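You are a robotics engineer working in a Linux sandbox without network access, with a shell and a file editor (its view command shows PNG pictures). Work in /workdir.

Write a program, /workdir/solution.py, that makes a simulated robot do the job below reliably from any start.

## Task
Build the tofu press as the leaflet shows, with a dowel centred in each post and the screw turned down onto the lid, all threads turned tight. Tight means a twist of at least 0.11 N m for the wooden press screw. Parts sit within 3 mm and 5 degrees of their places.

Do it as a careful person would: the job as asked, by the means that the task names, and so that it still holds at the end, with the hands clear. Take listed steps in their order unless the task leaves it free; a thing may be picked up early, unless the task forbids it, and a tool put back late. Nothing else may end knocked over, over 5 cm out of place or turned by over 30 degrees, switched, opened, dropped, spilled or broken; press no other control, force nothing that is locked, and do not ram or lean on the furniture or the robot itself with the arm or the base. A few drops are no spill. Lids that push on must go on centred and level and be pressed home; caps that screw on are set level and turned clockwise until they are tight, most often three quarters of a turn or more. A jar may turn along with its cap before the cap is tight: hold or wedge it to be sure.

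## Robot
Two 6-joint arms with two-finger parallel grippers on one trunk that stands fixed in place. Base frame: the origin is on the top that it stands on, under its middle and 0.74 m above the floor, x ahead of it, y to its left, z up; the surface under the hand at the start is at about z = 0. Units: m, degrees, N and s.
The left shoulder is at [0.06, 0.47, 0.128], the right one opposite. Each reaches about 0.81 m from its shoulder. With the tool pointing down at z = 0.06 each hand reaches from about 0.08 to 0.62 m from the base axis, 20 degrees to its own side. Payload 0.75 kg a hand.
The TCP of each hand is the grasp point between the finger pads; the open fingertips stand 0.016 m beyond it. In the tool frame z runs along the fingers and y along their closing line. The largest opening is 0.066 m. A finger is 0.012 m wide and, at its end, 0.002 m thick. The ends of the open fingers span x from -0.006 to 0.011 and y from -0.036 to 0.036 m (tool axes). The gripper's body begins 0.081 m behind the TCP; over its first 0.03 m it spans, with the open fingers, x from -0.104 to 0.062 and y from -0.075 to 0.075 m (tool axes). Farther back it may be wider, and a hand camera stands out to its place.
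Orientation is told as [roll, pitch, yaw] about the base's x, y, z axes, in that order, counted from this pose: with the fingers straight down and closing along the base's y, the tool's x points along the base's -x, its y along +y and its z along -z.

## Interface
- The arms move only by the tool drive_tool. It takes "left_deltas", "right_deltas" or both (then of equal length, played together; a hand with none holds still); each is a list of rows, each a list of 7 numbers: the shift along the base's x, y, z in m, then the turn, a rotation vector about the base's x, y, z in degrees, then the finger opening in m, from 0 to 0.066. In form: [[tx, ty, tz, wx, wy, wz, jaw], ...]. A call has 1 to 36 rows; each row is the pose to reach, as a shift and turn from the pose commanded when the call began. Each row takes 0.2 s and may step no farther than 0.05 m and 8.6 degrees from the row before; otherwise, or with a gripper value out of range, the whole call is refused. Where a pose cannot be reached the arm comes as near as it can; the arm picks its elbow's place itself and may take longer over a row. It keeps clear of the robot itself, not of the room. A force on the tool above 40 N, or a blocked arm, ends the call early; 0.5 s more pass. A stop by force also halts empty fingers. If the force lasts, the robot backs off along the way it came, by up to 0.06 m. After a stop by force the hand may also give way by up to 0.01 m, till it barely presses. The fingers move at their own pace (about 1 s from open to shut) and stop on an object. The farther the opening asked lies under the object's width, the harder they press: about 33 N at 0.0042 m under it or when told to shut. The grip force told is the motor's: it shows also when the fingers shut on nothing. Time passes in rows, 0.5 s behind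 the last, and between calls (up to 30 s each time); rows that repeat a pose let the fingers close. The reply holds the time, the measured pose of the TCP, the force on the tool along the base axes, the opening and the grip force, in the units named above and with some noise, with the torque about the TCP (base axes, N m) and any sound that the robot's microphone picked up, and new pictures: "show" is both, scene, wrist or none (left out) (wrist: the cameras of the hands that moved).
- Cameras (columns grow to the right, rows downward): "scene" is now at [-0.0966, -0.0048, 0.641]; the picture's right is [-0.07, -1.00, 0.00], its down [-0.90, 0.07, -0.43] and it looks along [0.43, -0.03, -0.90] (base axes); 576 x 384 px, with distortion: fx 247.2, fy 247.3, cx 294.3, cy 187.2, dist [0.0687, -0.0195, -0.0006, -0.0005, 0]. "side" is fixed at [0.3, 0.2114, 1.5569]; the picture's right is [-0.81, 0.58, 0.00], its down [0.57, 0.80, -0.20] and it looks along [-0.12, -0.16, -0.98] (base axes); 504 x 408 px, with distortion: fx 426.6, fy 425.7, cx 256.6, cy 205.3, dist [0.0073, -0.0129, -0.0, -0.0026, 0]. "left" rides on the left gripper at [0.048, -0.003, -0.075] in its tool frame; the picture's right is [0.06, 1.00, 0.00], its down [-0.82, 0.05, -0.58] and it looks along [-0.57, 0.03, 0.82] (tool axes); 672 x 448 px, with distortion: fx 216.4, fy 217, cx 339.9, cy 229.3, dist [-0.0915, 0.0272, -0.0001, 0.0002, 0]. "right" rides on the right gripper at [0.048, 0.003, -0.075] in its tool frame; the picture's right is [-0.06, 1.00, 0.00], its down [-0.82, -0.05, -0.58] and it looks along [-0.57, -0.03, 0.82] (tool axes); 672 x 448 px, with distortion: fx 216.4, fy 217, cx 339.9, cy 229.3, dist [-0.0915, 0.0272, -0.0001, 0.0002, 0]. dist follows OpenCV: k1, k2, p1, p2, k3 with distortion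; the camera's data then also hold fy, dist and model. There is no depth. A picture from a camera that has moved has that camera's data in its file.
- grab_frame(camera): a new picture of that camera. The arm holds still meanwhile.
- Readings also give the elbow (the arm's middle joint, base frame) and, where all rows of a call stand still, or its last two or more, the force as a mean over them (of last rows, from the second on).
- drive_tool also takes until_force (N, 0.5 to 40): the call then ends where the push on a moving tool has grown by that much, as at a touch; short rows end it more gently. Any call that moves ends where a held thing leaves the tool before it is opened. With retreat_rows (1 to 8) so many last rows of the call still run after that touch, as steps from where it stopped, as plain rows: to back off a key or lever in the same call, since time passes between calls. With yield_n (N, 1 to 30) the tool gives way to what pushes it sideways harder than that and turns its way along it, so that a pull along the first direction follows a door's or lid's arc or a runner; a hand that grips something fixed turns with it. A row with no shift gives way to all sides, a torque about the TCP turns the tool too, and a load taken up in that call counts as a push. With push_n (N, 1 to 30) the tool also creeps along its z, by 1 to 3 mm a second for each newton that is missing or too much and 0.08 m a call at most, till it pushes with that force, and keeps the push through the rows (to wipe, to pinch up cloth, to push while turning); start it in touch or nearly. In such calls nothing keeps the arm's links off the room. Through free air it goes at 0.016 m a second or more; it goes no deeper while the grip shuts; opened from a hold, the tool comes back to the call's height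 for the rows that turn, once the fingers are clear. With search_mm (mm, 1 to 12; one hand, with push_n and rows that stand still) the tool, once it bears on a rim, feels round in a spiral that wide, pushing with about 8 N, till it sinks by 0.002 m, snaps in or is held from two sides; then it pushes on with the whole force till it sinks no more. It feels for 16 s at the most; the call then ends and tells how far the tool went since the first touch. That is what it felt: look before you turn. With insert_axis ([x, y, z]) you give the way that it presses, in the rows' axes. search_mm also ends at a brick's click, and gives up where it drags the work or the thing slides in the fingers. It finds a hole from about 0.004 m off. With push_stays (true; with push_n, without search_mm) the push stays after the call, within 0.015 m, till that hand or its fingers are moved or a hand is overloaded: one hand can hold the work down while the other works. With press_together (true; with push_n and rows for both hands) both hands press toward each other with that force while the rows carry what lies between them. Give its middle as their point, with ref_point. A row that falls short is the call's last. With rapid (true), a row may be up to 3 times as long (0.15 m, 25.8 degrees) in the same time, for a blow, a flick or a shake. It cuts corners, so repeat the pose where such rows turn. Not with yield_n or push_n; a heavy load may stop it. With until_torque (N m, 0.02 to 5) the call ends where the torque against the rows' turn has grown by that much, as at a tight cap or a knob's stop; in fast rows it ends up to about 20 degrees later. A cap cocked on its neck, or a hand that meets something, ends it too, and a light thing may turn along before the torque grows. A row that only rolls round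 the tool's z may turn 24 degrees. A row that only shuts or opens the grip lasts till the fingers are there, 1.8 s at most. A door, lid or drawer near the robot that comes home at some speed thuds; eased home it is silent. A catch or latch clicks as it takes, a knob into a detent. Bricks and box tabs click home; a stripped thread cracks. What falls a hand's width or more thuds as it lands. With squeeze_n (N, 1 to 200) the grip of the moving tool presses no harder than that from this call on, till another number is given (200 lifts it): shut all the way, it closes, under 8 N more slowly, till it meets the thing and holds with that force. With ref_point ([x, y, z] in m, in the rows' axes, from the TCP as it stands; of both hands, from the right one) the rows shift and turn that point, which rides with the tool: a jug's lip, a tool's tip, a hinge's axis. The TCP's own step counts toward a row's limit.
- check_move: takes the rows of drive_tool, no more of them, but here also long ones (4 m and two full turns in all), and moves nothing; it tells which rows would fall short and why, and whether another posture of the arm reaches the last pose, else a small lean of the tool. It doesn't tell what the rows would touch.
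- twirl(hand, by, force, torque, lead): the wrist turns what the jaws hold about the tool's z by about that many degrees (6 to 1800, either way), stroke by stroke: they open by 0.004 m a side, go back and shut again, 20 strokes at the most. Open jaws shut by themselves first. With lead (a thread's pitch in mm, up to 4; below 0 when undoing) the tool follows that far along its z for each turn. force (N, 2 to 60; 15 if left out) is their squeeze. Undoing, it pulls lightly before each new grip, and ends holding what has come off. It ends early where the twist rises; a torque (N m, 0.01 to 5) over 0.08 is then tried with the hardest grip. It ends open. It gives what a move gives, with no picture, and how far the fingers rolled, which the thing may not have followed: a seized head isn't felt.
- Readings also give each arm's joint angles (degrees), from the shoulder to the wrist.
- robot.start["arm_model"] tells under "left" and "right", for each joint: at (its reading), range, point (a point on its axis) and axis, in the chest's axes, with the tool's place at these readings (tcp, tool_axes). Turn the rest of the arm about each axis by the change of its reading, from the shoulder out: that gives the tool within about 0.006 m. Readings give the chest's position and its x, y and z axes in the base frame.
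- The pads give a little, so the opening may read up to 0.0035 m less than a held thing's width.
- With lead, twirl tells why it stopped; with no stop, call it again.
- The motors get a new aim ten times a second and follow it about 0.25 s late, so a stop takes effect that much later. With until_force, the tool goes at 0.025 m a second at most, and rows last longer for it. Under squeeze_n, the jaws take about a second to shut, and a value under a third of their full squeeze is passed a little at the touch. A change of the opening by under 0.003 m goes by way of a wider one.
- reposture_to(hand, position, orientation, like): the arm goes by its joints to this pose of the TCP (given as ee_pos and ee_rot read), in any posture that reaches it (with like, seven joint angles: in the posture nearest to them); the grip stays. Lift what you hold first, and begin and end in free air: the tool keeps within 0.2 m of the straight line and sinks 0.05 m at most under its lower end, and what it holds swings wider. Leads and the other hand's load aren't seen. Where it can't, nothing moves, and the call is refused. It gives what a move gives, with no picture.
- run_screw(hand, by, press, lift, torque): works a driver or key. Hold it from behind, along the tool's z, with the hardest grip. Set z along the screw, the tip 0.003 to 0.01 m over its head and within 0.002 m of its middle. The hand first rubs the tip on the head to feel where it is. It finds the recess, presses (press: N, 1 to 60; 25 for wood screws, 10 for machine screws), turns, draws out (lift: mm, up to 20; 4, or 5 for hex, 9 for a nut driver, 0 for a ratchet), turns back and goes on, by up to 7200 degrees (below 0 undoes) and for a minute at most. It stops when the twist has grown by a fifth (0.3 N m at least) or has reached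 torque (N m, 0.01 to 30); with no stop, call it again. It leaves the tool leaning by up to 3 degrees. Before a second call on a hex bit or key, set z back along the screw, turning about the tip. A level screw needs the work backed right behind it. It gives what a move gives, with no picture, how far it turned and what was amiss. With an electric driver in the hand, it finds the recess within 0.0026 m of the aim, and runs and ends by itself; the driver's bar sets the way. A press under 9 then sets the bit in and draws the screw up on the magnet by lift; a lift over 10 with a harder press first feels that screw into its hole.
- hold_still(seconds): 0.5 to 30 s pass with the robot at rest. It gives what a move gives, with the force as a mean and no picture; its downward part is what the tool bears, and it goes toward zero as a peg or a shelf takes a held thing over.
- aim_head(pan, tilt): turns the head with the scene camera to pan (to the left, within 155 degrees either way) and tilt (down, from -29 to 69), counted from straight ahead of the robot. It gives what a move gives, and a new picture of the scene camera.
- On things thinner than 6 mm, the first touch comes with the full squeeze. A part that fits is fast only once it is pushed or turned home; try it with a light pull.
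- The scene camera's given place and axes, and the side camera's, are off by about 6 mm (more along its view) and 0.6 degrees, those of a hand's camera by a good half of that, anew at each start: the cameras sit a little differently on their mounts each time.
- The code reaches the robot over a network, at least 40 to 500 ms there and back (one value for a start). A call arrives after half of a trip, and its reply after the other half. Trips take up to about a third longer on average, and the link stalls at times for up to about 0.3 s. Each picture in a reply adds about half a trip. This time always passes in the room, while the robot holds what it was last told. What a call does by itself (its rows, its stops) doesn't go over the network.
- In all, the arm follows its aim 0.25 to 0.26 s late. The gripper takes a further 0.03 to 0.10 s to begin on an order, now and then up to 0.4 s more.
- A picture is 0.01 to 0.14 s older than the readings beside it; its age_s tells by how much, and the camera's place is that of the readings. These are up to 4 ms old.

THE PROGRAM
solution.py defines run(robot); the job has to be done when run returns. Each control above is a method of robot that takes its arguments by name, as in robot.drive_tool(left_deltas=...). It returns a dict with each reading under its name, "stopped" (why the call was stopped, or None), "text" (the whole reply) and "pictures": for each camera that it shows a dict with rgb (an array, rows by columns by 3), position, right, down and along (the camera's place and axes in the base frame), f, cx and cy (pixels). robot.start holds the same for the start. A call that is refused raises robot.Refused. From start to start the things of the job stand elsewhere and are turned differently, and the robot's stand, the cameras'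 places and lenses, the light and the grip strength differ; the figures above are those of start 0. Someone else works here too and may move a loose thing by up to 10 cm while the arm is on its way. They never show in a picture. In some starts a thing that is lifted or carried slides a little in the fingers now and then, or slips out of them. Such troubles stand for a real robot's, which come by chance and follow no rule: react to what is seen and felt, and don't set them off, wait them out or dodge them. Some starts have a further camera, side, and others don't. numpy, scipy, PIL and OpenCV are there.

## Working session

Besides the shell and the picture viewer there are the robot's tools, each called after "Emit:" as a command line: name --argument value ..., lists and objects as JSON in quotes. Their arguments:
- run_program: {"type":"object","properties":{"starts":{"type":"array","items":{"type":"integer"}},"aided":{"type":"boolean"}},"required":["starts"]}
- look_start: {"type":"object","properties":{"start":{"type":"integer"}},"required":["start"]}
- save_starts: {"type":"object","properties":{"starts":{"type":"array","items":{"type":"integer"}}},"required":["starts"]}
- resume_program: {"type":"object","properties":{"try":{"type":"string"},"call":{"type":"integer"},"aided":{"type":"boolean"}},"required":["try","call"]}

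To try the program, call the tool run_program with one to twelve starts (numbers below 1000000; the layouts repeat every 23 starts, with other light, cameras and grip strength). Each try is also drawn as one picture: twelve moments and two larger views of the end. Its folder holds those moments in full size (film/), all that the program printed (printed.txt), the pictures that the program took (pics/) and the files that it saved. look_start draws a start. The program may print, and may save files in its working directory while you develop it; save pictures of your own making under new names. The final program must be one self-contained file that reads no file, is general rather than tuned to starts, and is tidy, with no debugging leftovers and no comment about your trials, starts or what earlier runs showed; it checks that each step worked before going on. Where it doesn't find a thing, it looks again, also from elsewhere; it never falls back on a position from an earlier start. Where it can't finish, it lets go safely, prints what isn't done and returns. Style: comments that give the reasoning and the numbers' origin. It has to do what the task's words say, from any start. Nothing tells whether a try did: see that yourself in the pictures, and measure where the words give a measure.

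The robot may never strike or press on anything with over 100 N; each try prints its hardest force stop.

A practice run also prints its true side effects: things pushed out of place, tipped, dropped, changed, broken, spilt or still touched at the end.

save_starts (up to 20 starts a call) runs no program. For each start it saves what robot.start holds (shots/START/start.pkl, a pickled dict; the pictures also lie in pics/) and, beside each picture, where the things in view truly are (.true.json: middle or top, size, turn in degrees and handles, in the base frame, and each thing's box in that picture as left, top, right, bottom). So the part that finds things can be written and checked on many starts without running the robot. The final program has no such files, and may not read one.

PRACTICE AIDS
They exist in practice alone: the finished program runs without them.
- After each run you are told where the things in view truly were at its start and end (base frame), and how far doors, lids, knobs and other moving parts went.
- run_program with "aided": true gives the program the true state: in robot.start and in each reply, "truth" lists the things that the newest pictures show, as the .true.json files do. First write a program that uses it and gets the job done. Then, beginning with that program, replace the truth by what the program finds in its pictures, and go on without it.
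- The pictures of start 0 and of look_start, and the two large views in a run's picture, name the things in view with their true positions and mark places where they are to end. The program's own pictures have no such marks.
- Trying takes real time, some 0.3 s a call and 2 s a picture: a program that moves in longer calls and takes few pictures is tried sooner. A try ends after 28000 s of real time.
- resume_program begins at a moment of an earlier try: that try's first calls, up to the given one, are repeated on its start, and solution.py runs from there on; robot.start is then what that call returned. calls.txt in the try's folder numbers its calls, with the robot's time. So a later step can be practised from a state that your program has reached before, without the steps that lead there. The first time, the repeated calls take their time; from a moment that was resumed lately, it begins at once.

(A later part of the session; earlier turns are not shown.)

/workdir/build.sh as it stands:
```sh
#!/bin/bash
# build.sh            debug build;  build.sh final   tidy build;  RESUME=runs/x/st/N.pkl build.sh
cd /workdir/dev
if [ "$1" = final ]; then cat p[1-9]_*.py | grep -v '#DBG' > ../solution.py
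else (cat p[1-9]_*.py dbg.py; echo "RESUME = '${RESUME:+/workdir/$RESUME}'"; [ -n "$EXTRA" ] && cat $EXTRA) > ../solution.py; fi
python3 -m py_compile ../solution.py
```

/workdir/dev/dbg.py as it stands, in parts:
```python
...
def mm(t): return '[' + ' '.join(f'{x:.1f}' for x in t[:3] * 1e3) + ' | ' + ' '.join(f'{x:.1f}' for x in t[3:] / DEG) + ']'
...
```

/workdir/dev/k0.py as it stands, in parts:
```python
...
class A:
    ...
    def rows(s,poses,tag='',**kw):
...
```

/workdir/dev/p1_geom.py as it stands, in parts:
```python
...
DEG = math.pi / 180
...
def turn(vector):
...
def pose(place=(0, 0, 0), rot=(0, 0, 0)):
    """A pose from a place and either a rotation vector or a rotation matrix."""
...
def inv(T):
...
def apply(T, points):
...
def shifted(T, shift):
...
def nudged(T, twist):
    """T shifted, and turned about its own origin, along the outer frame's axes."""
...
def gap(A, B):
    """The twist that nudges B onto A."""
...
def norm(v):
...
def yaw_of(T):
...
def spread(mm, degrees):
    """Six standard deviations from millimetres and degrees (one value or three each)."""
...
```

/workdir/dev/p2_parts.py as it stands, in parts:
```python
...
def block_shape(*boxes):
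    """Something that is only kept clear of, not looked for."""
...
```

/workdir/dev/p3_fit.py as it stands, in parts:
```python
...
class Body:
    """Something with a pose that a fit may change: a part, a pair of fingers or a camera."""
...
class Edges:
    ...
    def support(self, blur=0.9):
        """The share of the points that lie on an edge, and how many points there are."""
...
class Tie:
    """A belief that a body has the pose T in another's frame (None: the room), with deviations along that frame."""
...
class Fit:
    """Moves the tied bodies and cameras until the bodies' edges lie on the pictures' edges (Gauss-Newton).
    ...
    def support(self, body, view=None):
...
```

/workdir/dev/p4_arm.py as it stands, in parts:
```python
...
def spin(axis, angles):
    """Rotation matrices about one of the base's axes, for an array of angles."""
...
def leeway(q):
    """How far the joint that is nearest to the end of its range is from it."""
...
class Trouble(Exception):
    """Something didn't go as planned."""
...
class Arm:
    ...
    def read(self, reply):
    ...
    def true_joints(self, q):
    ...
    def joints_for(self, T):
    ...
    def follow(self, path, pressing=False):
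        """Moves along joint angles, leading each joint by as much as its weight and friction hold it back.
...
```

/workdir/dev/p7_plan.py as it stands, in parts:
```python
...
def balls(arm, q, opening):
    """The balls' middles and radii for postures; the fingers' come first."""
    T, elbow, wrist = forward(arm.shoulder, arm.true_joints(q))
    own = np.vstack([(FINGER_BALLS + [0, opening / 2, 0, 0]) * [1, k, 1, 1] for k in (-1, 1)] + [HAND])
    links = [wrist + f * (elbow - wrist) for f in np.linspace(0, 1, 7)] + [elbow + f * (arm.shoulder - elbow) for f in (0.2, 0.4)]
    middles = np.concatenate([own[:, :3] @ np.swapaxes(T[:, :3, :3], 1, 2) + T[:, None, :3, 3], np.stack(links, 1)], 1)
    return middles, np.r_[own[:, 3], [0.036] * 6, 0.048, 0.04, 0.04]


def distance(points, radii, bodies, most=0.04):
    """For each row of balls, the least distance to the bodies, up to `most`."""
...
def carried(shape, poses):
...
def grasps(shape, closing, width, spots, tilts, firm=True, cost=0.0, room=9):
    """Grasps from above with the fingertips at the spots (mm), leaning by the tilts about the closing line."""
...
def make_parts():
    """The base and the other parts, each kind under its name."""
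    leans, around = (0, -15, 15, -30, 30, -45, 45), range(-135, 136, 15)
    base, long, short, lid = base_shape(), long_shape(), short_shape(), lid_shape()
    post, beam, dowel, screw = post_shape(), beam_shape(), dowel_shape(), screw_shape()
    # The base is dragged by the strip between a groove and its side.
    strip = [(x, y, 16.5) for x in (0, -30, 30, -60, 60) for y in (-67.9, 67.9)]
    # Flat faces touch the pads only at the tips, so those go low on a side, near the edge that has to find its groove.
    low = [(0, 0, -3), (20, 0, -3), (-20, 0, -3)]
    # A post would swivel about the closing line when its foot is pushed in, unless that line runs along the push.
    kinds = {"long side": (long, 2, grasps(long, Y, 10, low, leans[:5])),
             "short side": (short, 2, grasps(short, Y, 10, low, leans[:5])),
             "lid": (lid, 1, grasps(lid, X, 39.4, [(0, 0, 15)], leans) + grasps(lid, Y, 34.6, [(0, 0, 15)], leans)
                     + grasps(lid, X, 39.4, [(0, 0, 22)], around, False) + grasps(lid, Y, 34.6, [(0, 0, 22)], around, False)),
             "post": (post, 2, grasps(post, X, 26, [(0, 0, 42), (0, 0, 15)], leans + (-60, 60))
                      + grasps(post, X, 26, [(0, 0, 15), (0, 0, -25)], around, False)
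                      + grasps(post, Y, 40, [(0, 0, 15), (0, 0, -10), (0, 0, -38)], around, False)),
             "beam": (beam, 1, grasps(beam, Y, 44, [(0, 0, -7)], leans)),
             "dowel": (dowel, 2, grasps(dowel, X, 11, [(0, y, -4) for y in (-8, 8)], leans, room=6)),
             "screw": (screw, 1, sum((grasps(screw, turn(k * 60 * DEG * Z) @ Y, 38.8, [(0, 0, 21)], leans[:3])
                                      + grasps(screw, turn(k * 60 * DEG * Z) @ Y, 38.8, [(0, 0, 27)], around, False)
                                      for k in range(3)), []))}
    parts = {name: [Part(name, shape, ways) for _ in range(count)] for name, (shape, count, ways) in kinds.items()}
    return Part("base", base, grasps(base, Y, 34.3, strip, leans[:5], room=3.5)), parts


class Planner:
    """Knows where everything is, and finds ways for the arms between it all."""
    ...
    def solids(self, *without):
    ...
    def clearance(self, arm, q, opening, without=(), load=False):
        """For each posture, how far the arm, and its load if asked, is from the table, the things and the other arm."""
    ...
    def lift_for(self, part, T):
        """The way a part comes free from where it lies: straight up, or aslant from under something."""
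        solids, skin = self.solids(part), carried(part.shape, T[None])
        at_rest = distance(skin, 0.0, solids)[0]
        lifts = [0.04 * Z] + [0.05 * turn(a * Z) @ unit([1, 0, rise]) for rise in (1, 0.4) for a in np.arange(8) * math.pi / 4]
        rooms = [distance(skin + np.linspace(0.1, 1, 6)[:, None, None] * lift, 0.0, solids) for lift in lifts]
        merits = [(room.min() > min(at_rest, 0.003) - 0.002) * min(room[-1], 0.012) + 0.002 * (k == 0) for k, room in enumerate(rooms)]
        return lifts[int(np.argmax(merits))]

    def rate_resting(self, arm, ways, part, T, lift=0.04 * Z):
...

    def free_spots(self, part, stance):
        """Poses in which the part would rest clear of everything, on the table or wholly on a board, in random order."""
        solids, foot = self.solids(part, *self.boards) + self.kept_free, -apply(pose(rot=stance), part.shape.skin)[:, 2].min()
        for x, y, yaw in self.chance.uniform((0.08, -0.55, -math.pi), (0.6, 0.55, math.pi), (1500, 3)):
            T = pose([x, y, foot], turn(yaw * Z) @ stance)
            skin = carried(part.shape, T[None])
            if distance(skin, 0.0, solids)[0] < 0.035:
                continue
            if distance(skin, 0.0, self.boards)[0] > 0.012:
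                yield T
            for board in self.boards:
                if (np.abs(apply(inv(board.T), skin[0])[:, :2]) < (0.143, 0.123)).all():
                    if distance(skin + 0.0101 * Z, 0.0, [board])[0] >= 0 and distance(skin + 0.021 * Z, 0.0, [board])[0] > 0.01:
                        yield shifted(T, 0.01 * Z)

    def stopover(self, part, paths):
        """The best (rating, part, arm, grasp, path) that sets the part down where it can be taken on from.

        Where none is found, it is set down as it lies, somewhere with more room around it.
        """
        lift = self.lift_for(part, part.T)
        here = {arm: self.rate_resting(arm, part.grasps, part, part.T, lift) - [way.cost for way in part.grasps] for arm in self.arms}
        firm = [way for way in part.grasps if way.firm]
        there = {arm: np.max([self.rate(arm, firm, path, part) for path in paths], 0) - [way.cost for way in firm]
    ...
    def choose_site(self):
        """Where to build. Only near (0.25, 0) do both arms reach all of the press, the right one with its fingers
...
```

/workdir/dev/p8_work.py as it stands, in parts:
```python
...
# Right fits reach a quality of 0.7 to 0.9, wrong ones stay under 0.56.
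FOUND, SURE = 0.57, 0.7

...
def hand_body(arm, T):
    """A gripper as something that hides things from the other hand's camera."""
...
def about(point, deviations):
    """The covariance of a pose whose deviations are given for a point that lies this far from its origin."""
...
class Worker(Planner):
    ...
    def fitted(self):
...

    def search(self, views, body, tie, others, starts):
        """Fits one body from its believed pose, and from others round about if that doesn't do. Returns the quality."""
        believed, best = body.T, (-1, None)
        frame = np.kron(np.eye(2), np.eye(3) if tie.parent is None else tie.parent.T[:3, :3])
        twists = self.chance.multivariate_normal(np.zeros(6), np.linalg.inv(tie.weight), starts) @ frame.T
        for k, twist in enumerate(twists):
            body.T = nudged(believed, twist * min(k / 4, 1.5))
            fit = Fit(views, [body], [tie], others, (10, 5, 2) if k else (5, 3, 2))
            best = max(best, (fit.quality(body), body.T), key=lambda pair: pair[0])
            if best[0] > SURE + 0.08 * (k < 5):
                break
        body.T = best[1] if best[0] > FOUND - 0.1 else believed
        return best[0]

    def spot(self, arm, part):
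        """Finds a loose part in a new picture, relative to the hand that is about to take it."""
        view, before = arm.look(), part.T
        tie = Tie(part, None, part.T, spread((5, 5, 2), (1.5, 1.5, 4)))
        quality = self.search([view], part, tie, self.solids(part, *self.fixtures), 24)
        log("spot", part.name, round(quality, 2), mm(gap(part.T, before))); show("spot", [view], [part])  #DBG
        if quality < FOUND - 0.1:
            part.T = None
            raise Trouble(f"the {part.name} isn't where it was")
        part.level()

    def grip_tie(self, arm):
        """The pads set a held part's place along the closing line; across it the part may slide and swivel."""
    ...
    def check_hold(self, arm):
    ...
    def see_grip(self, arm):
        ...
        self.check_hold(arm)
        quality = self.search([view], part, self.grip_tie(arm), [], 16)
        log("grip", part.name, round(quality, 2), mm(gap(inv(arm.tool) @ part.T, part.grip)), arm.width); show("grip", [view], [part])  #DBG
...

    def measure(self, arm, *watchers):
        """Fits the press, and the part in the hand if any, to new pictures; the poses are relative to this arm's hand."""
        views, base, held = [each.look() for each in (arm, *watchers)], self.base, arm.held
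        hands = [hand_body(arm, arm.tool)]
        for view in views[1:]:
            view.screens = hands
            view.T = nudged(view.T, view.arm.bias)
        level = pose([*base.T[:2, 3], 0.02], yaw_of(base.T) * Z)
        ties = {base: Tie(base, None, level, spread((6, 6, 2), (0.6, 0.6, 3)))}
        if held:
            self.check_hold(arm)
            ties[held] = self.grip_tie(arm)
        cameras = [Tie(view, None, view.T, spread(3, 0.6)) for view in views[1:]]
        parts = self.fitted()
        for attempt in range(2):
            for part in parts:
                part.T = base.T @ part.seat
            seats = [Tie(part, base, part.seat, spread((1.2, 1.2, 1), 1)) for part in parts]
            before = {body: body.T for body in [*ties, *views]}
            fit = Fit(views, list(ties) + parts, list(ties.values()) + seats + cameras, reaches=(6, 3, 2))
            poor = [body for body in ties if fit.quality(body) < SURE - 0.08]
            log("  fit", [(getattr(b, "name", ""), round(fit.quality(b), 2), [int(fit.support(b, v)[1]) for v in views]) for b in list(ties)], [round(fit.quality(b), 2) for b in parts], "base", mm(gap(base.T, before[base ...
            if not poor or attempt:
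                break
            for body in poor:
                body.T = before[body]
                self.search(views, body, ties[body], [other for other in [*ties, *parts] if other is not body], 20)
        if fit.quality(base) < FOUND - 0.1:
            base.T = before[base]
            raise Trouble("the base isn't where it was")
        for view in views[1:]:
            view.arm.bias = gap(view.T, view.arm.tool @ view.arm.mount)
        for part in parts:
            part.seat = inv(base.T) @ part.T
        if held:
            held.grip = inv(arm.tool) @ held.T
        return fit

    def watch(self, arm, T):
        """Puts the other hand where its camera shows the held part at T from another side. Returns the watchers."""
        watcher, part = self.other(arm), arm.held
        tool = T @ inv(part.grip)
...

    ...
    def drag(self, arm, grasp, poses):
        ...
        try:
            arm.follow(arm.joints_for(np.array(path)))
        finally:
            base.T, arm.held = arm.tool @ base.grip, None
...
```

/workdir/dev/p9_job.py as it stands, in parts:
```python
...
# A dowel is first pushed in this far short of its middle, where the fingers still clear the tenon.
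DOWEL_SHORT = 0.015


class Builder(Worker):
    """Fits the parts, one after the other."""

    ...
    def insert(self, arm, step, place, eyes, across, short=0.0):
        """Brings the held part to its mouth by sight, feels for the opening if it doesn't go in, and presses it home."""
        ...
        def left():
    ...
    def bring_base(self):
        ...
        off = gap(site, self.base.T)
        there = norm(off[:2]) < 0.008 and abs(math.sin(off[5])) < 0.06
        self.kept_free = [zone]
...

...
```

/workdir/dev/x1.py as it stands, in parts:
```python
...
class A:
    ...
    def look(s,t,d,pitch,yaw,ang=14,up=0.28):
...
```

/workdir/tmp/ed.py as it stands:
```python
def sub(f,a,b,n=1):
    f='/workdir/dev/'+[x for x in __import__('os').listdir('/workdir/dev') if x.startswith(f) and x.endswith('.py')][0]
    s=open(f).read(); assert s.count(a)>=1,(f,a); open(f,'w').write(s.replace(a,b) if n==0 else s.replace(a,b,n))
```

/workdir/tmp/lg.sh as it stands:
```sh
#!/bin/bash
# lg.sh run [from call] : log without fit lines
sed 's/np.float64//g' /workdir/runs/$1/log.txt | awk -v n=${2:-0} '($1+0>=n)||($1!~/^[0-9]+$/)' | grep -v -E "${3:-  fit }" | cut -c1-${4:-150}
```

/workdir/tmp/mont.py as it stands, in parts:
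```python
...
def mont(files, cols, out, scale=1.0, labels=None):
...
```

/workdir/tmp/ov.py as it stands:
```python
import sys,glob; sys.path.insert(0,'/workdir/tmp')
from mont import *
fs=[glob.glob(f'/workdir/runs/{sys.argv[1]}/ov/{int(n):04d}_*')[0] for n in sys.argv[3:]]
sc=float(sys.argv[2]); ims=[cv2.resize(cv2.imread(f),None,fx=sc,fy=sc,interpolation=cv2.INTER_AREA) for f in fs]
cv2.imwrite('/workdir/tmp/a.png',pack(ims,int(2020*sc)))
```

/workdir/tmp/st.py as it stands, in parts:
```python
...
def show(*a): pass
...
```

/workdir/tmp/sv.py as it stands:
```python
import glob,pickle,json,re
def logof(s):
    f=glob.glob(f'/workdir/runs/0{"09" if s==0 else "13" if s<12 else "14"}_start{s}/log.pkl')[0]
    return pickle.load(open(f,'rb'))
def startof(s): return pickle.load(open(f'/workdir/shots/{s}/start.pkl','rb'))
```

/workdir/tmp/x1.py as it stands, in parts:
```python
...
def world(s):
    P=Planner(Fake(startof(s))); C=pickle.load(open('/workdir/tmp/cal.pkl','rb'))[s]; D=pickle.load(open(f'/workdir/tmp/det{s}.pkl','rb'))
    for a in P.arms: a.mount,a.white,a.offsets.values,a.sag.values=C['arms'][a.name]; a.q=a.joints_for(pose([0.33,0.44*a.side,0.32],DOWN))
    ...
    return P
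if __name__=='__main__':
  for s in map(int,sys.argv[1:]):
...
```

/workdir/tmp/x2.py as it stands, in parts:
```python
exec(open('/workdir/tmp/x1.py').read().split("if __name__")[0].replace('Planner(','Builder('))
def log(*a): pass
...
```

View /workdir/tmp/a.png

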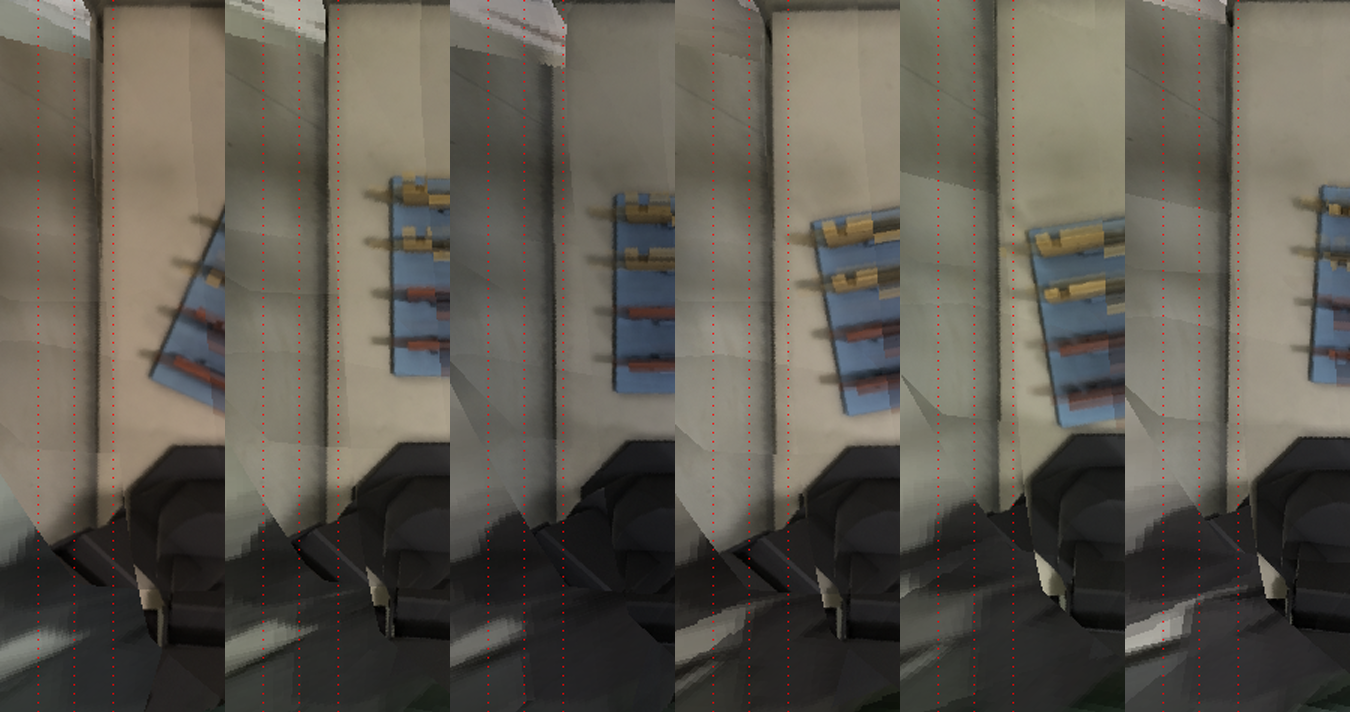

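```bash
cd /workdir; python3 - <<'EOF'
exec(open('tmp/ed.py').read())
sub('p7_',"""    links = [wrist + f * (elbow - wrist) for f in np.linspace(0, 1, 7)] + [elbow + f * (arm.shoulder - elbow) for f in (0.2, 0.4)]
""","""    # The upper arm runs straight up to a corner, and from there 60 mm forward to the elbow.
    joints = arm.true_joints(q)
    upper = 0.3 * (spin(Z, joints[:, 0]) @ spin(Y, joints[:, 1]))[..., 2]
    links = [wrist + f * (elbow - wrist) for f in np.linspace(0, 1, 7)] + [arm.shoulder + f * upper for f in (1, 0.8, 0.6)]
""")
sub('p7_',"[0.036] * 6, 0.048, 0.04, 0.04]","[0.036] * 6, 0.048, 0.04, 0.04, 0.04]")
sub('p7_',"solids, skin = self.solids(part), carried(part.shape, T[None])","solids, skin = self.solids(part, *self.boards), carried(part.shape, T[None])")
sub('p7_',"""grasps(dowel, X, 11, [(0, y, -4) for y in (-8, 8)], leans, room=6)""","""grasps(dowel, X, 10, [(0, y, -6) for y in (-8, 8, -30, 30)], leans, room=6)""")
sub('p9_',"DOWEL_SHORT = 0.015","DOWEL_SHORT = 0.02")
s=open('dev/p8_work.py').read()
a=s.index("    def search(self"); b=s.index("    def spot(self")
s=s[:a]+'''    def search(self, views, shown, tie, others, starts):
        """Fits the tied part or camera from its believed pose, and from others round about if that doesn't do.

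        Returns the quality of the first body shown.
        """
        body, believed, best = tie.body, tie.body.T, (-1, None)
        frame = np.kron(np.eye(2), np.eye(3) if tie.parent is None else tie.parent.T[:3, :3])
        twists = self.chance.multivariate_normal(np.zeros(6), np.linalg.inv(tie.weight), starts) @ frame.T
        for k, twist in enumerate(twists):
            body.T = nudged(believed, twist * np.clip((k - 1) / 4, 0, 1.5))
            fit = Fit(views, shown, [tie], others, (12, 6, 3, 2) if k else (5, 3, 2))
            best = max(best, (fit.quality(shown[0]), body.T), key=lambda pair: pair[0])
            if best[0] > SURE + 0.1 - 0.01 * k:
                break
        body.T = best[1] if best[0] > DOUBTFUL else believed
        self.starts = k  #DBG
        return best[0]

'''+s[b:]
a=s.index("    def measure(self"); b=s.index("    def watch(self")
s=s[:a]+'''    def measure(self, arm, *watchers):
        """Fits the press, and the part in the hand if any, to new pictures; the poses are relative to this arm's hand.

        Each camera is first placed by the press alone, then the held part is found, then all is fitted together.
        Returns the last fit.
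        """
        base, held, parts, views = self.base, arm.held, self.fitted(), []
        base.T = pose([*base.T[:2, 3], 0.02], yaw_of(base.T) * Z) if not parts else base.T
        for part in parts:
            part.T = base.T @ part.seat
        if held:
            self.check_hold(arm)
        for each in (arm, *watchers):
            view = each.look()
            view.screens = [hand_body(arm, arm.tool)] * (each is not arm)
            view.T = nudged(view.T, each.bias * (each is not arm))
            doubt = about(base.T[:3, 3] - view.T[:3, 3], spread((6, 6, 3), (0.8, 0.8, 2)))
            quality = self.search([view], [base] + parts, Tie(view, None, view.T, doubt), [held] * bool(held), 30)
            log("  fit view", each.name, round(quality, 2), self.starts, mm(gap(view.T, each.tool @ each.mount)))  #DBG
            if each is arm:
                if quality < DOUBTFUL:
                    show("lost", [view], [base] + parts)  #DBG
                    raise Trouble("the base isn't where it was")
                for body in [base] + parts:
                    body.T = arm.tool @ arm.mount @ inv(view.T) @ body.T
                view.T = arm.tool @ arm.mount
            if each is arm or quality > FOUND:
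                views.append(view)
        ties = [Tie(base, None, base.T, spread(2, 0.5))] + [Tie(view, None, view.T, spread(2, 0.5)) for view in views[1:]]
        ties += [Tie(part, base, part.seat, spread((1.2, 1.2, 1), 1)) for part in parts]
        if held:
            ties.append(self.grip_tie(arm))
            self.search(views, [held], ties[-1], [base] + parts, 20)
        shown = [base] + parts + [held] * bool(held)
        fit = Fit(views, shown, ties, reaches=(4, 2))
        log("  fit", *[f"{b.name} {fit.quality(b):.2f}/" + "+".join(str(int(fit.support(b, v)[1])) for v in views) for b in shown], self.starts); show("fit", views, shown)  #DBG
        for view in views[1:]:
            view.arm.bias = gap(view.T, view.arm.tool @ view.arm.mount)
        for part in parts:
            part.seat = inv(base.T) @ part.T
        if held:
            held.grip = inv(arm.tool) @ held.T
        return fit

'''+s[b:]
s=s.replace("FOUND, SURE = 0.57, 0.7","DOUBTFUL, FOUND, SURE = 0.47, 0.57, 0.72").replace("FOUND - 0.1","DOUBTFUL")
s=s.replace("self.search([view], part, tie,","self.search([view], [part], tie,").replace("self.search([view], part, self.grip_tie","self.search([view], [part], self.grip_tie")
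open('dev/p8_work.py','w').write(s)
sub('p8_',"""        base.T = pose([*base.T[:2, 3], 0.02], yaw_of(base.T) * Z) if not parts else base.T
""","")
sub('p8_',"""            arm.follow(arm.joints_for(np.array(path)))
""","""            # The base's drag holds the soft arm about 10 mm back, so the way is drawn out by the step before its end.
            arm.follow(arm.joints_for(np.array(path + [nudged(path[-1], 0.8 * gap(path[-1], path[-2]))])))
""")
sub('p9_',"there = norm(off[:2]) < 0.008 and abs(math.sin(off[5])) < 0.06","there = norm(off[:2]) < 0.014 and abs(math.sin(off[5])) < 0.08")
EOF
./build.sh; cat > tmp/y4.py <<'EOF'
exec(open('/workdir/tmp/x1.py').read().split("if __name__")[0].replace('Planner(','Builder('))
def log(*a): pass
P=world(2); b=P.kinds['beam'][0]; print(b.T, P.base.T, P.lift_for(b,b.T))
for arm in P.arms:
  for g in b.grasps:
    q=arm.joints_for(b.T@g.T); print(arm.name,g.cost,round(leeway(q)/DEG),[ (getattr(s,'name','fix'),round(1e3*distance(*balls(arm,q[None],g.opening),[s])[0])) for s in P.solids(b) if distance(*balls(arm,q[None],g.opening),[s])[0]<.005])
EOF
python3 tmp/y4.py | head -42
```

```text
[[-0.26 -0.96 -0.14  0.19]
 [ 0.97 -0.26 -0.01 -0.07]
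 [-0.02 -0.14  0.99  0.02]
 [ 0.    0.    0.    1.  ]] [[ 0.19 -0.98  0.    0.39]
 [ 0.98  0.19 -0.    0.02]
 [ 0.    0.    1.    0.02]
 [ 0.    0.    0.    1.  ]] [0.   0.   0.04]
left 0.0 -7 []
left 0.0 17 []
left 0.15 -18 []
left 0.15 -18 []
left 0.15 -3 []
left 0.15 29 []
left 0.3 -18 []
left 0.3 -18 []
left 0.3 6 []
left 0.3 16 []
left 0.45 -18 []
left 0.45 -3 []
right 0.0 44 []
right 0.0 9 []
right 0.15 26 []
right 0.15 22 []
right 0.15 36 []
right 0.15 4 []
right 0.3 11 []
right 0.3 11 []
right 0.3 25 []
right 0.3 3 []
right 0.45 14 []
right 0.45 4 []
```

```bash
cd /workdir; cat >> tmp/lib.py <<'EOF'
def topmap(P,extra=(),sc=450,label=''):
    im=np.full((int(0.85*sc),int(1.3*sc),3),235,np.uint8)
    def px(p): return np.stack([(0.65-p[...,1])*sc,(0.75-p[...,0])*sc],-1).astype(np.int32)
    col={0:(90,150,200),1:(60,200,220),2:(60,60,160),3:(40,70,110),4:(200,160,110),6:(255,255,255)}
    for b in P.fixtures+[P.base]+P.parts+list(extra):
        if b.T is None: continue
        for c,h,k in zip(b.shape.centres,b.shape.halves,b.shape.colours):
            hull=cv2.convexHull(px(apply(b.T,c+h*np.array(list(itertools.product((-1,1),repeat=3))))))
            if b in extra: cv2.polylines(im,[hull],True,(0,160,0),1)
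            else: cv2.fillConvexPoly(im,hull,col[k]); cv2.polylines(im,[hull],True,(80,80,80),1)
    cv2.putText(im,str(label),(30,20),0,0.6,(0,0,0),2); return im
EOF
cat > tmp/y5.py <<'EOF'
exec(open('/workdir/tmp/x1.py').read().split("if __name__")[0].replace('Planner(','Builder('))
ims=[]
for s in (2,5,6,11,12,14,19,20,9):
    P=world(s); S=P.choose_site(); ims.append(topmap(P,[Body(S, block_shape(((-190, 190), (-115, 115), (-20, 200))))],380,s))
mont(ims,3,'tmp/a.png')
EOF
python3 tmp/y5.py
```

```text
(no output)
```

View /workdir/tmp/a.png

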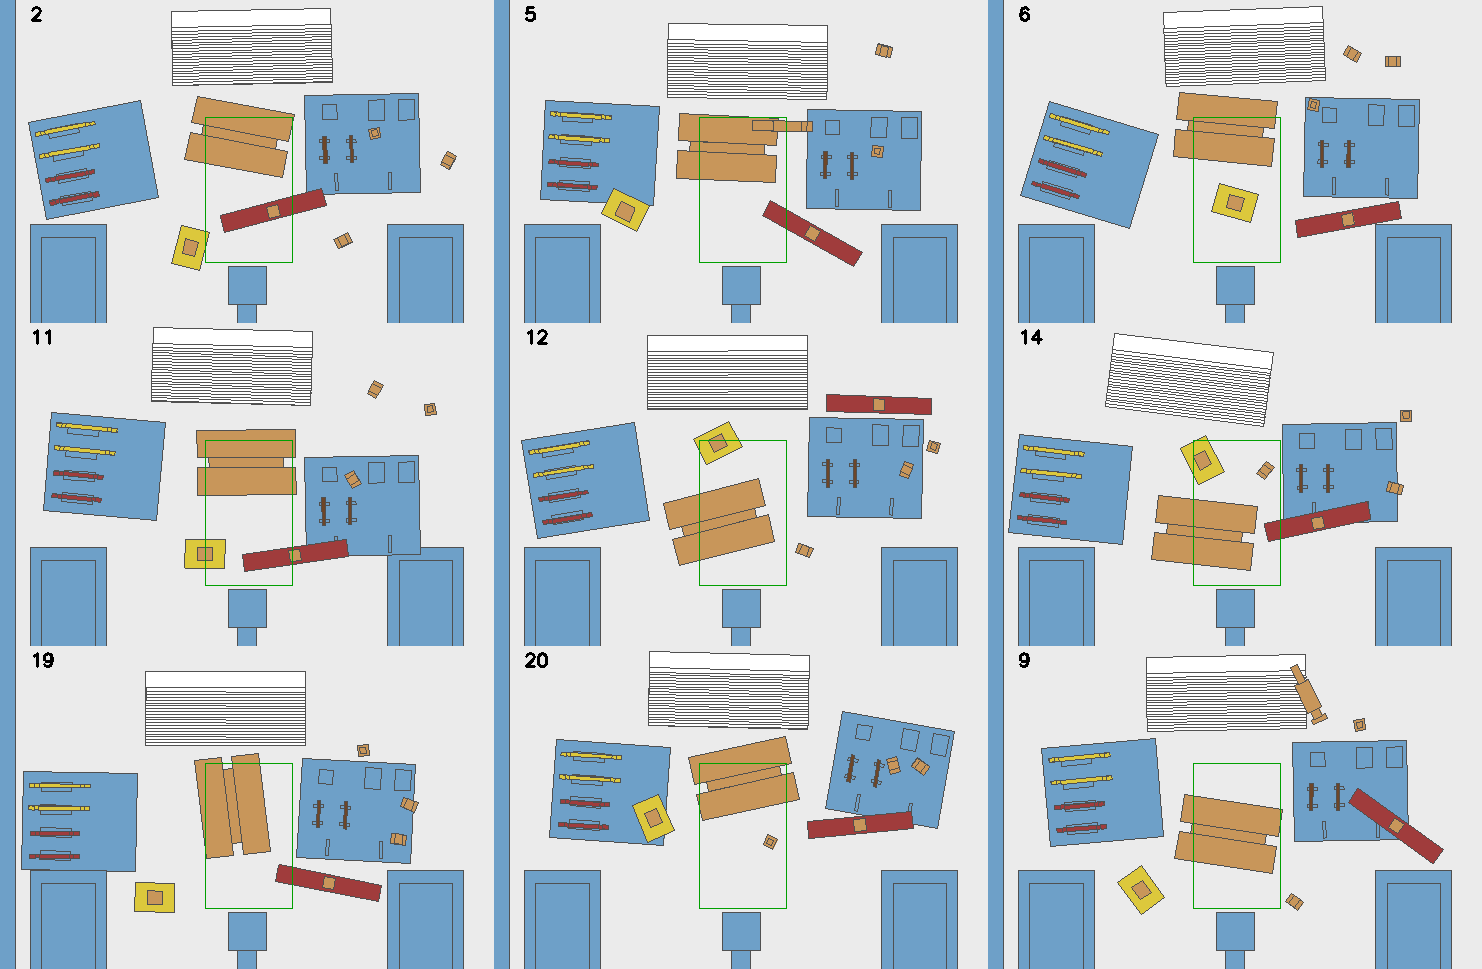

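```bash
cd /workdir; python3 - <<'EOF'
s=open('dev/p7_plan.py').read()
a=s.index("    def free_spots(self"); b=s.index("    def stopover(self")
s=s[:a]+'''    def free_spots(self, part, stance):
        """Poses in which the part would rest clear of everything, on the table or wholly on a board, in random order."""
        solids, foot = self.solids(part, *self.boards), -apply(pose(rot=stance), part.shape.skin)[:, 2].min()
        for margin in np.linspace(0.04, 0.015, 40):
            draws = self.chance.uniform((0.05, -0.56, -math.pi), (0.6, 0.56, math.pi), (200, 3))
            poses = np.array([pose([x, y, foot], turn(yaw * Z) @ stance) for x, y, yaw in draws])
            skins = carried(part.shape, poses)
            good = (skins[..., 0].min(1) > -0.03) & (np.abs(skins[..., 1]).max(1) < 0.58)
            for bodies, least in ((self.kept_free, 0.012), (solids, margin)):
                good[good] = distance(skins[good], 0.0, bodies, 0.05) > least
            for T, skin in zip(poses[good], skins[good, None]):
                if distance(skin, 0.0, self.boards)[0] > 0.01:
                    yield T
                for board in self.boards:
                    if (np.abs(apply(inv(board.T), skin[0])[:, :2]) < (0.143, 0.123)).all():
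                        if distance(skin + 0.021 * Z, 0.0, [board])[0] > 0.01:
                            yield shifted(T, 0.01 * Z)

'''+s[b:]
open('dev/p7_plan.py','w').write(s)
EOF
./build.sh; (python3 tmp/x2.py 0 1 2 3 4 5 6 7 8 9 10 11 > tmp/o1.txt 2>&1 &) ; python3 tmp/x2.py 12 13 14 15 16 17 18 19 20 21 22 2>&1; cat tmp/o1.txt
```

```text
12 via lid l | lo:l4.9/13 lo:l4.8/12 sh:l4.8/13 sh:l4.6/13 li:l4.9/12 po:r4.8/11 po:r4.3/13 NOSTOP beam do:r4.2/11 do:r4.0/11 sc:r4.8/11 16
13 | lo:l4.9/11 lo:l4.7/12 sh:l4.8/13 sh:l4.7/12 li:l4.8/12 po:r4.7/12 po:r4.3/13 be:r4.7/13 do:r3.7/11 do:r3.4/11 sc:r4.8/11 7
14 via lid l via post r via beam r | lo:l4.9/12 lo:l4.7/12 sh:l4.8/12 sh:l4.6/11 li:l4.9/12 po:r4.8/12 po:r4.3/13 be:r4.7/12 do:r3.7/12 do:r3.6/12 sc:r4.8/13 17
15 via beam r | lo:l4.9/12 lo:l4.7/12 sh:l4.9/12 sh:l4.6/12 li:l4.9/12 po:r4.7/13 via post r po:r4.3/13 be:r4.7/12 do:r3.6/11 NOSTOP dowel sc:r4.8/12 18
16 | lo:l5.0/11 lo:l4.8/12 sh:l4.7/12 sh:l4.5/13 li:l4.9/11 po:r4.8/12 po:r4.3/13 be:r4.5/12 do:r3.7/12 do:r3.4/11 sc:r4.8/11 9
17 via beam r | lo:l5.0/12 lo:l4.7/12 sh:l4.8/12 sh:l4.6/22 li:l4.7/11 po:r4.8/13 po:r4.3/12 be:r4.7/13 do:r3.7/11 do:r3.3/13 sc:r4.8/13 9
18 via screw r | lo:l5.0/11 lo:l4.7/12 sh:l4.7/12 sh:l4.6/11 li:l4.7/13 po:r4.8/12 po:r4.3/13 be:r4.2/12 do:r3.7/11 do:r3.6/13 sc:r4.8/12 9
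19 via beam r | lo:l5.0/11 lo:l4.7/13 sh:l4.7/12 NOSTOP short side li:l4.8/12 po:r4.8/13 po:r4.3/12 be:r4.7/13 do:r3.8/11 do:r3.7/13 sc:r4.8/12 11
20 via screw r | lo:l4.9/12 lo:l4.7/12 sh:l4.8/12 sh:l4.6/12 li:l4.9/12 po:r4.8/13 po:r4.3/13 be:r4.3/13 do:r3.6/12 do:r3.3/12 sc:r4.8/12 8
21 | lo:l4.9/12 lo:l4.7/12 sh:l4.8/12 sh:l4.6/12 li:l4.9/12 po:r4.8/12 po:r4.3/12 be:r4.7/12 do:r3.7/12 do:r3.3/11 sc:r4.8/13 7
22 via beam r | lo:l4.9/12 lo:l4.7/12 sh:l4.7/12 sh:l4.7/11 li:l4.7/12 po:r4.7/12 via post r po:r4.7/12 be:r4.7/13 do:r3.6/11 NOSTOP dowel sc:r4.8/12 15
0 | lo:l4.9/11 lo:l4.8/12 sh:l4.8/12 sh:l4.6/12 li:l4.9/12 po:r4.8/13 po:r4.2/13 be:r4.8/12 do:r3.9/11 do:r3.6/11 sc:r4.8/13 6
1 | lo:l4.9/11 lo:l4.8/12 sh:l4.8/12 sh:l4.7/12 li:l4.7/12 po:r4.8/13 po:r4.3/12 be:r4.8/12 do:r3.7/11 do:r3.4/11 sc:r4.8/12 8
2 via lid l NOSTOP beam | lo:l4.9/11 lo:l4.7/12 sh:l4.8/12 sh:l4.6/12 li:l4.9/12 po:r4.8/13 po:r4.3/13 NOSTOP beam do:r4.1/12 do:r2.9/13 sc:r4.8/11 27
3 | lo:l4.9/12 lo:l4.8/12 sh:l4.8/12 sh:l4.7/12 li:l4.9/12 po:r4.8/12 po:r4.3/12 be:r4.7/11 do:r3.7/11 do:r3.6/12 sc:r4.8/11 8
4 via beam r | lo:l4.9/12 lo:l4.7/12 sh:l4.7/12 sh:l4.5/12 li:l4.9/12 po:r4.8/12 po:r4.3/13 be:r4.7/12 do:r3.8/11 do:r3.5/11 sc:r4.8/11 10
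5 via post l via beam r | lo:l4.9/12 lo:l4.7/12 sh:l4.8/12 sh:l4.7/12 li:l4.7/13 po:l4.7/12 po:r4.3/13 be:r4.7/12 do:r3.7/12 do:r3.3/13 sc:r4.8/12 14
6 via lid l | lo:l4.9/12 lo:l4.8/12 sh:l4.8/12 sh:l4.5/13 li:l4.9/13 po:r4.8/13 po:r4.1/23 be:r4.7/12 do:r3.8/13 do:r3.4/11 sc:r4.8/12 12
7 | lo:l4.9/11 lo:l4.7/13 sh:l4.8/13 sh:l4.7/12 li:l4.9/12 po:r4.8/13 po:r4.3/13 be:r4.5/12 do:r3.7/13 do:r3.2/11 sc:r4.8/12 9
8 via beam r | lo:l4.9/11 lo:l4.7/12 sh:l4.7/12 sh:l4.6/12 li:l4.9/11 po:r4.8/11 po:r4.3/13 be:r4.7/12 do:r3.8/11 do:r3.6/11 sc:r4.8/13 12
9 | lo:l4.9/12 lo:l4.7/12 sh:l4.8/12 sh:l4.6/12 li:l4.6/12 po:r4.8/13 NOSTOP post be:r4.5/13 do:r3.7/11 do:r3.4/11 sc:r4.8/12 9
10 | lo:l4.9/11 lo:l4.7/12 sh:l4.7/12 sh:l4.4/12 li:l4.9/13 po:r4.8/13 po:r4.3/12 be:r4.8/12 do:r3.9/12 do:r3.6/11 sc:r4.8/12 7
```

```bash
cd /workdir; RESUME=runs/016_start1/st/204.pkl ./build.sh; cat > tmp/y4.py <<'EOF'
exec(open('/workdir/tmp/x1.py').read().split("if __name__")[0].replace('Planner(','Builder('))
def log(*a): pass
for s,n in ((12,'beam'),(2,'beam'),(15,'dowel'),(22,'dowel'),(19,'short side'),(9,'post')):
  P=world(s); P.base.T=P.choose_site()
  for b in P.kinds[n]:
    if max(P.rate_resting(a,b.grasps,b,b.T,P.lift_for(b,b.T)).max() for a in P.arms)>-9: print(s,n,'ok',b.T[:3,3]); continue
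    print(s,n,b.T[:3,3],b.T[2,:3],P.lift_for(b,b.T)); rows=[]
    for arm in P.arms:
      for g in b.grasps:
        q=arm.joints_for(np.array([b.T@g.T,b.T@g.T@pose(-0.06*Z)])); 
        if leeway(q).min()>-8*DEG: m,r=balls(arm,q,g.opening); rows.append((round(1e3*P.clearance(arm,q,g.opening,[b]).min()),arm.name,round(g.cost,2),(leeway(q)/DEG).round(),round(1e3*(m[...,2]-r).min()),[ (getattr(x,'name',P.solids().index(x)),round(1e3*distance(m,r,[x]).min())) for x in P.solids(b) if distance(m,r,[x]).min()<.002]))
    for r in sorted(rows,key=lambda r:-r[0])[:4]: print('   ',*r)
EOF
python3 tmp/y4.py > tmp/o2.txt 2>&1 &
```

```text
(no output)
```

Emit:
resume_program --try "016_start1" --call 204

```text
start 1: the program ran to its end; ended at 685 s after 132 calls; force stops 0; side effects: tofu beam is still touched; picture: runs/017_start1/film.png
truly, at the start (base frame, m): tofu press base middle [0.359, 0.014, 0.02], turned 119.0 degrees; long mould side middle [0.475, 0.433, 0.04], turned -89.0 degrees; short mould side middle [0.35, 0.442, 0.038], turned -89.0 degrees; press post middle [0.293, -0.412, 0.092], turned -38.0 degrees; beam dowel middle [0.338, -0.24, 0.024], turned -97.0 degrees; long mould side middle [0.415, 0.432, 0.04], turned -89.0 degrees; short mould side middle [0.29, 0.441, 0.038], turned -89.0 degrees; press post middle [0.552, -0.248, 0.082], turned -127.0 degrees; beam dowel middle [0.329, -0.309, 0.024], turned -97.0 degrees; mould lid middle [0.166, 0.327, 0.038], turned 50.0 degrees; press beam middle [0.218, -0.379, 0.033], turned -92.0 degrees; wooden press screw middle [0.54, -0.411, 0.039], turned 32.0 degrees; blue draining board middle [0.381, 0.377, 0.011], turned -89.0 degrees; tofu press leaflet middle [0.625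, 0.015, 0.133], turned -90.0 degrees; blue draining board middle [0.34, -0.342, 0.018], turned -97.0 degrees
truly, at the end (base frame, m): tofu press base middle [0.261, 0.0, 0.02], turned -179.0 degrees; long mould side middle [0.26, 0.044, 0.065], turned 1.0 degrees; short mould side middle [0.2, -0.002, 0.068], turned -90.0 degrees; press post middle [0.374, 0.002, 0.088], turned 1.0 degrees; beam dowel middle [0.338, -0.24, 0.024], turned -97.0 degrees; long mould side middle [0.26, -0.046, 0.065], turned 1.0 degrees; short mould side middle [0.321, -0.001, 0.068], turned 90.0 degrees; press post middle [0.148, 0.0, 0.088], turned 1.0 degrees; beam dowel middle [0.329, -0.309, 0.024], turned -97.0 degrees; mould lid middle [0.261, -0.002, 0.078], turned -180.0 degrees; press beam middle [0.252, -0.002, 0.185], turned 1.0 degrees; wooden press screw middle [0.54, -0.411, 0.039], turned 32.0 degrees; tofu press leaflet middle [0.625, 0.015, 0.133], turned -90.0 degrees; blue draining board middle [0.34, -0.342, 0.018], turned -97.0 degrees; blue draining board middle [0.384, 0.378, 0.011], turned -90.0 degrees

336 685s END cpu 49
```

```bash
cd /workdir; cat tmp/o2.txt | cut -c1-160; tmp/lg.sh 017_start1 0 '  fit |MARK|spot|at grasp|^ ' | head -70; tmp/lg.sh 017_start1 0 xxx 200 | grep -A3 -B3 -E '^3(1[0-9]|20) ' | tail -16
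```

```text
12 beam [ 0.54 -0.36  0.01] [-0.   -0.01  1.  ] [0.   0.   0.04]
    1 right 0.0 [33. 37.] 5 [(1, 1)]
    1 right 0.0 [33. 37.] 5 [(1, 1)]
    1 right 0.15 [34. 39.] 5 [(1, 1)]
    1 right 0.15 [34. 39.] 5 [(1, 1)]
2 beam [ 0.19 -0.07  0.02] [-0.02 -0.14  0.99] [0.   0.   0.04]
    -12 right 0.3 [11. 20.] 6 [('base', -12)]
    -13 right 0.3 [11. 19.] 6 [('base', -13)]
    -14 right 0.15 [22. 22.] 6 [('base', -14)]
    -15 left 0.3 [6. 5.] 6 [('base', -15)]
15 dowel ok [ 0.33 -0.26  0.02]
15 dowel ok [ 0.33 -0.33  0.02]
22 dowel ok [ 0.24 -0.22  0.02]
22 dowel ok [ 0.23 -0.15  0.02]
19 short side [0.2  0.51 0.03] [0.01 0.01 1.  ] [0.   0.   0.04]
    0 left 0.15 [13. 21.] 30 [(0, 0)]
    -1 left 0.0 [12. 21.] 30 [(0, -1)]
    -1 left 0.15 [15. 24.] 30 [(0, -1)]
    -1 left 0.3 [12. 20.] 30 [(0, -1)]
19 short side ok [0.26 0.51 0.03]
9 post ok [ 0.08 -0.16  0.08]
9 post [ 0.62 -0.19  0.01] [ 1.   -0.05  0.03] [0.04 0.   0.04]
    -9 right 0.3 [-6. -4.] 10 [(3, -9), ('screw', -4)]
    -11 right 0.3 [-7. -6.] 8 [(1, -2), (3, -11), ('screw', -7)]
    -14 right 0.15 [-3. -3.] 9 [(1, -1), (3, -14)]
    -14 right 0.3 [20. 24.] 11 [(3, -14)]
204 0s PLAN lid left 4.7 cost 0.3 [ 0.   0.  57.5]
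212 422s grip lid 0.84 [0.2 -0.4 -1.6 | 0.2 -0.4 0.0] 0.0391
217 434s   off [-0.3 3.0 86.0 | -0.1 0.5 -0.1]
220 438s   off [0.0 0.3 61.4 | -0.1 0.4 -0.3]
223 440s   off [-1.4 0.5 50.2 | 0.3 0.0 0.1]
226 445s   off [-0.3 1.3 -0.5 | -0.7 0.0 0.2]
231 451s SEAT lid [-0.1 2.6 -0.3 | -0.8 -0.1 -0.0]
233 462s PLAN post right 4.72 cost 0.15 [-111.8    0.    68.2]
242 477s grip post 0.82 [-0.1 0.2 0.6 | -0.3 -0.2 -0.4] 0.0253
247 488s   off [-41.0 2.7 3.5 | 0.0 0.4 -0.3]
250 491s   off [-38.1 3.3 -6.3 | 0.4 -0.4 -0.5]
253 495s   off [-30.4 2.6 -4.1 | 0.7 0.3 -0.0]
257 503s   off [-27.6 0.7 0.8 | 0.1 0.4 0.4]
260 507s   off [-0.7 -0.2 -0.4 | 0.3 0.1 -0.2]
265 513s SEAT post [-0.7 -0.1 -0.6 | 0.4 -0.0 -0.2]
268 526s PLAN post right 4.59 cost 0.3 [111.8   0.   68.2]
278 538s grip post 0.82 [-0.6 -0.2 -1.5 | 0.0 -0.1 -0.4] 0.0254
286 567s   off [-45.2 0.7 3.5 | -1.0 0.7 0.1]
289 570s   off [-37.3 -0.3 -1.1 | -0.1 -0.2 0.3]
292 575s   off [-30.8 -0.5 -2.6 | -0.6 0.4 0.2]
296 583s   off [-27.9 0.3 0.4 | -0.4 0.4 -0.1]
299 588s   off [1.1 0.3 0.3 | 0.1 0.6 0.3]
304 598s SEAT post [-0.0 0.5 0.1 | 0.2 0.6 0.6]
308 619s PLAN beam right 4.75 cost 0.15 [  0.    0.  115.2]
316 632s grip beam 0.7 [-1.8 -0.1 0.6 | -0.4 0.3 -0.2] 0.0434
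322 646s   off [-1.3 -0.9 75.3 | -0.1 0.2 -0.0]
325 652s   off [4.5 1.3 46.9 | -0.5 0.6 0.2]
328 658s   off [-3.3 -1.9 48.3 | 0.1 -0.3 -0.4]
332 669s   off [6.2 1.8 42.8 | 0.0 0.8 0.5]
335 676s   off [11.2 0.3 49.5 | 2.9 2.4 -1.7]
336 685s width 0.0357
336 685s olution.py", line 2003, in run
<run_path>.Trouble: the beam isn't in the hand

336 685s END cpu 49
304 598s SEAT post [-0.0 0.5 0.1 | 0.2 0.6 0.6]
308 619s MARK beam
308 619s PLAN beam right 4.75 cost 0.15 [  0.    0.  115.2]
310 624s spot beam 0.81 [-0.2 -1.7 -0.2 | -0.8 -1.1 0.5]
312 626s spot beam 0.76 [-0.9 0.5 -0.3 | -0.1 -0.1 0.0]
313 628s at grasp beam [0.1 -0.1 0.5 | -0.0 0.0 -0.2]
316 632s grip beam 0.7 [-1.8 -0.1 0.6 | -0.4 0.3 -0.2] 0.0434
318 639s MARK carried
321 646s   fit view right 0.8 2 [-0.9 -0.4 -0.2 | 0.0 0.0 -0.1]
322 646s   fit view left 0.0 29 [0.0 0.0 0.0 | 0.0 0.0 0.0]
322 646s   fit base 0.80/47 long side 0.00/0 long side 0.00/0 short side 0.35/6 short side 0.23/3 lid 0.00/0 post 0.00/0 post 0.00/0 beam 0.63/190 17
```

```bash
cd /workdir; python3 tmp/ov.py 017_start1 0.6 250 322; cp runs/017_start1/ov/0322_fit.jpg tmp/b.jpg; ls runs/017_start1/pics | tail -30 | head -12; python3 - <<'EOF'
import sys,glob; sys.path.insert(0,'/workdir/tmp')
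from mont import *
fs=sorted(glob.glob('/workdir/runs/017_start1/pics/*left.png'))
a=cv2.imread('tmp/a.png'); b=cv2.resize(cv2.imread(fs[-5]),(604,403)); a[403:806,606:1210]=b[:a.shape[0]-403]; cv2.imwrite('tmp/a.png',a)
EOF
```

```text
343_right.json
343_right.png
344_left.json
344_left.png
351_right.json
351_right.png
353_right.json
353_right.png
357_right.json
357_right.png
362_right.json
362_right.png
```

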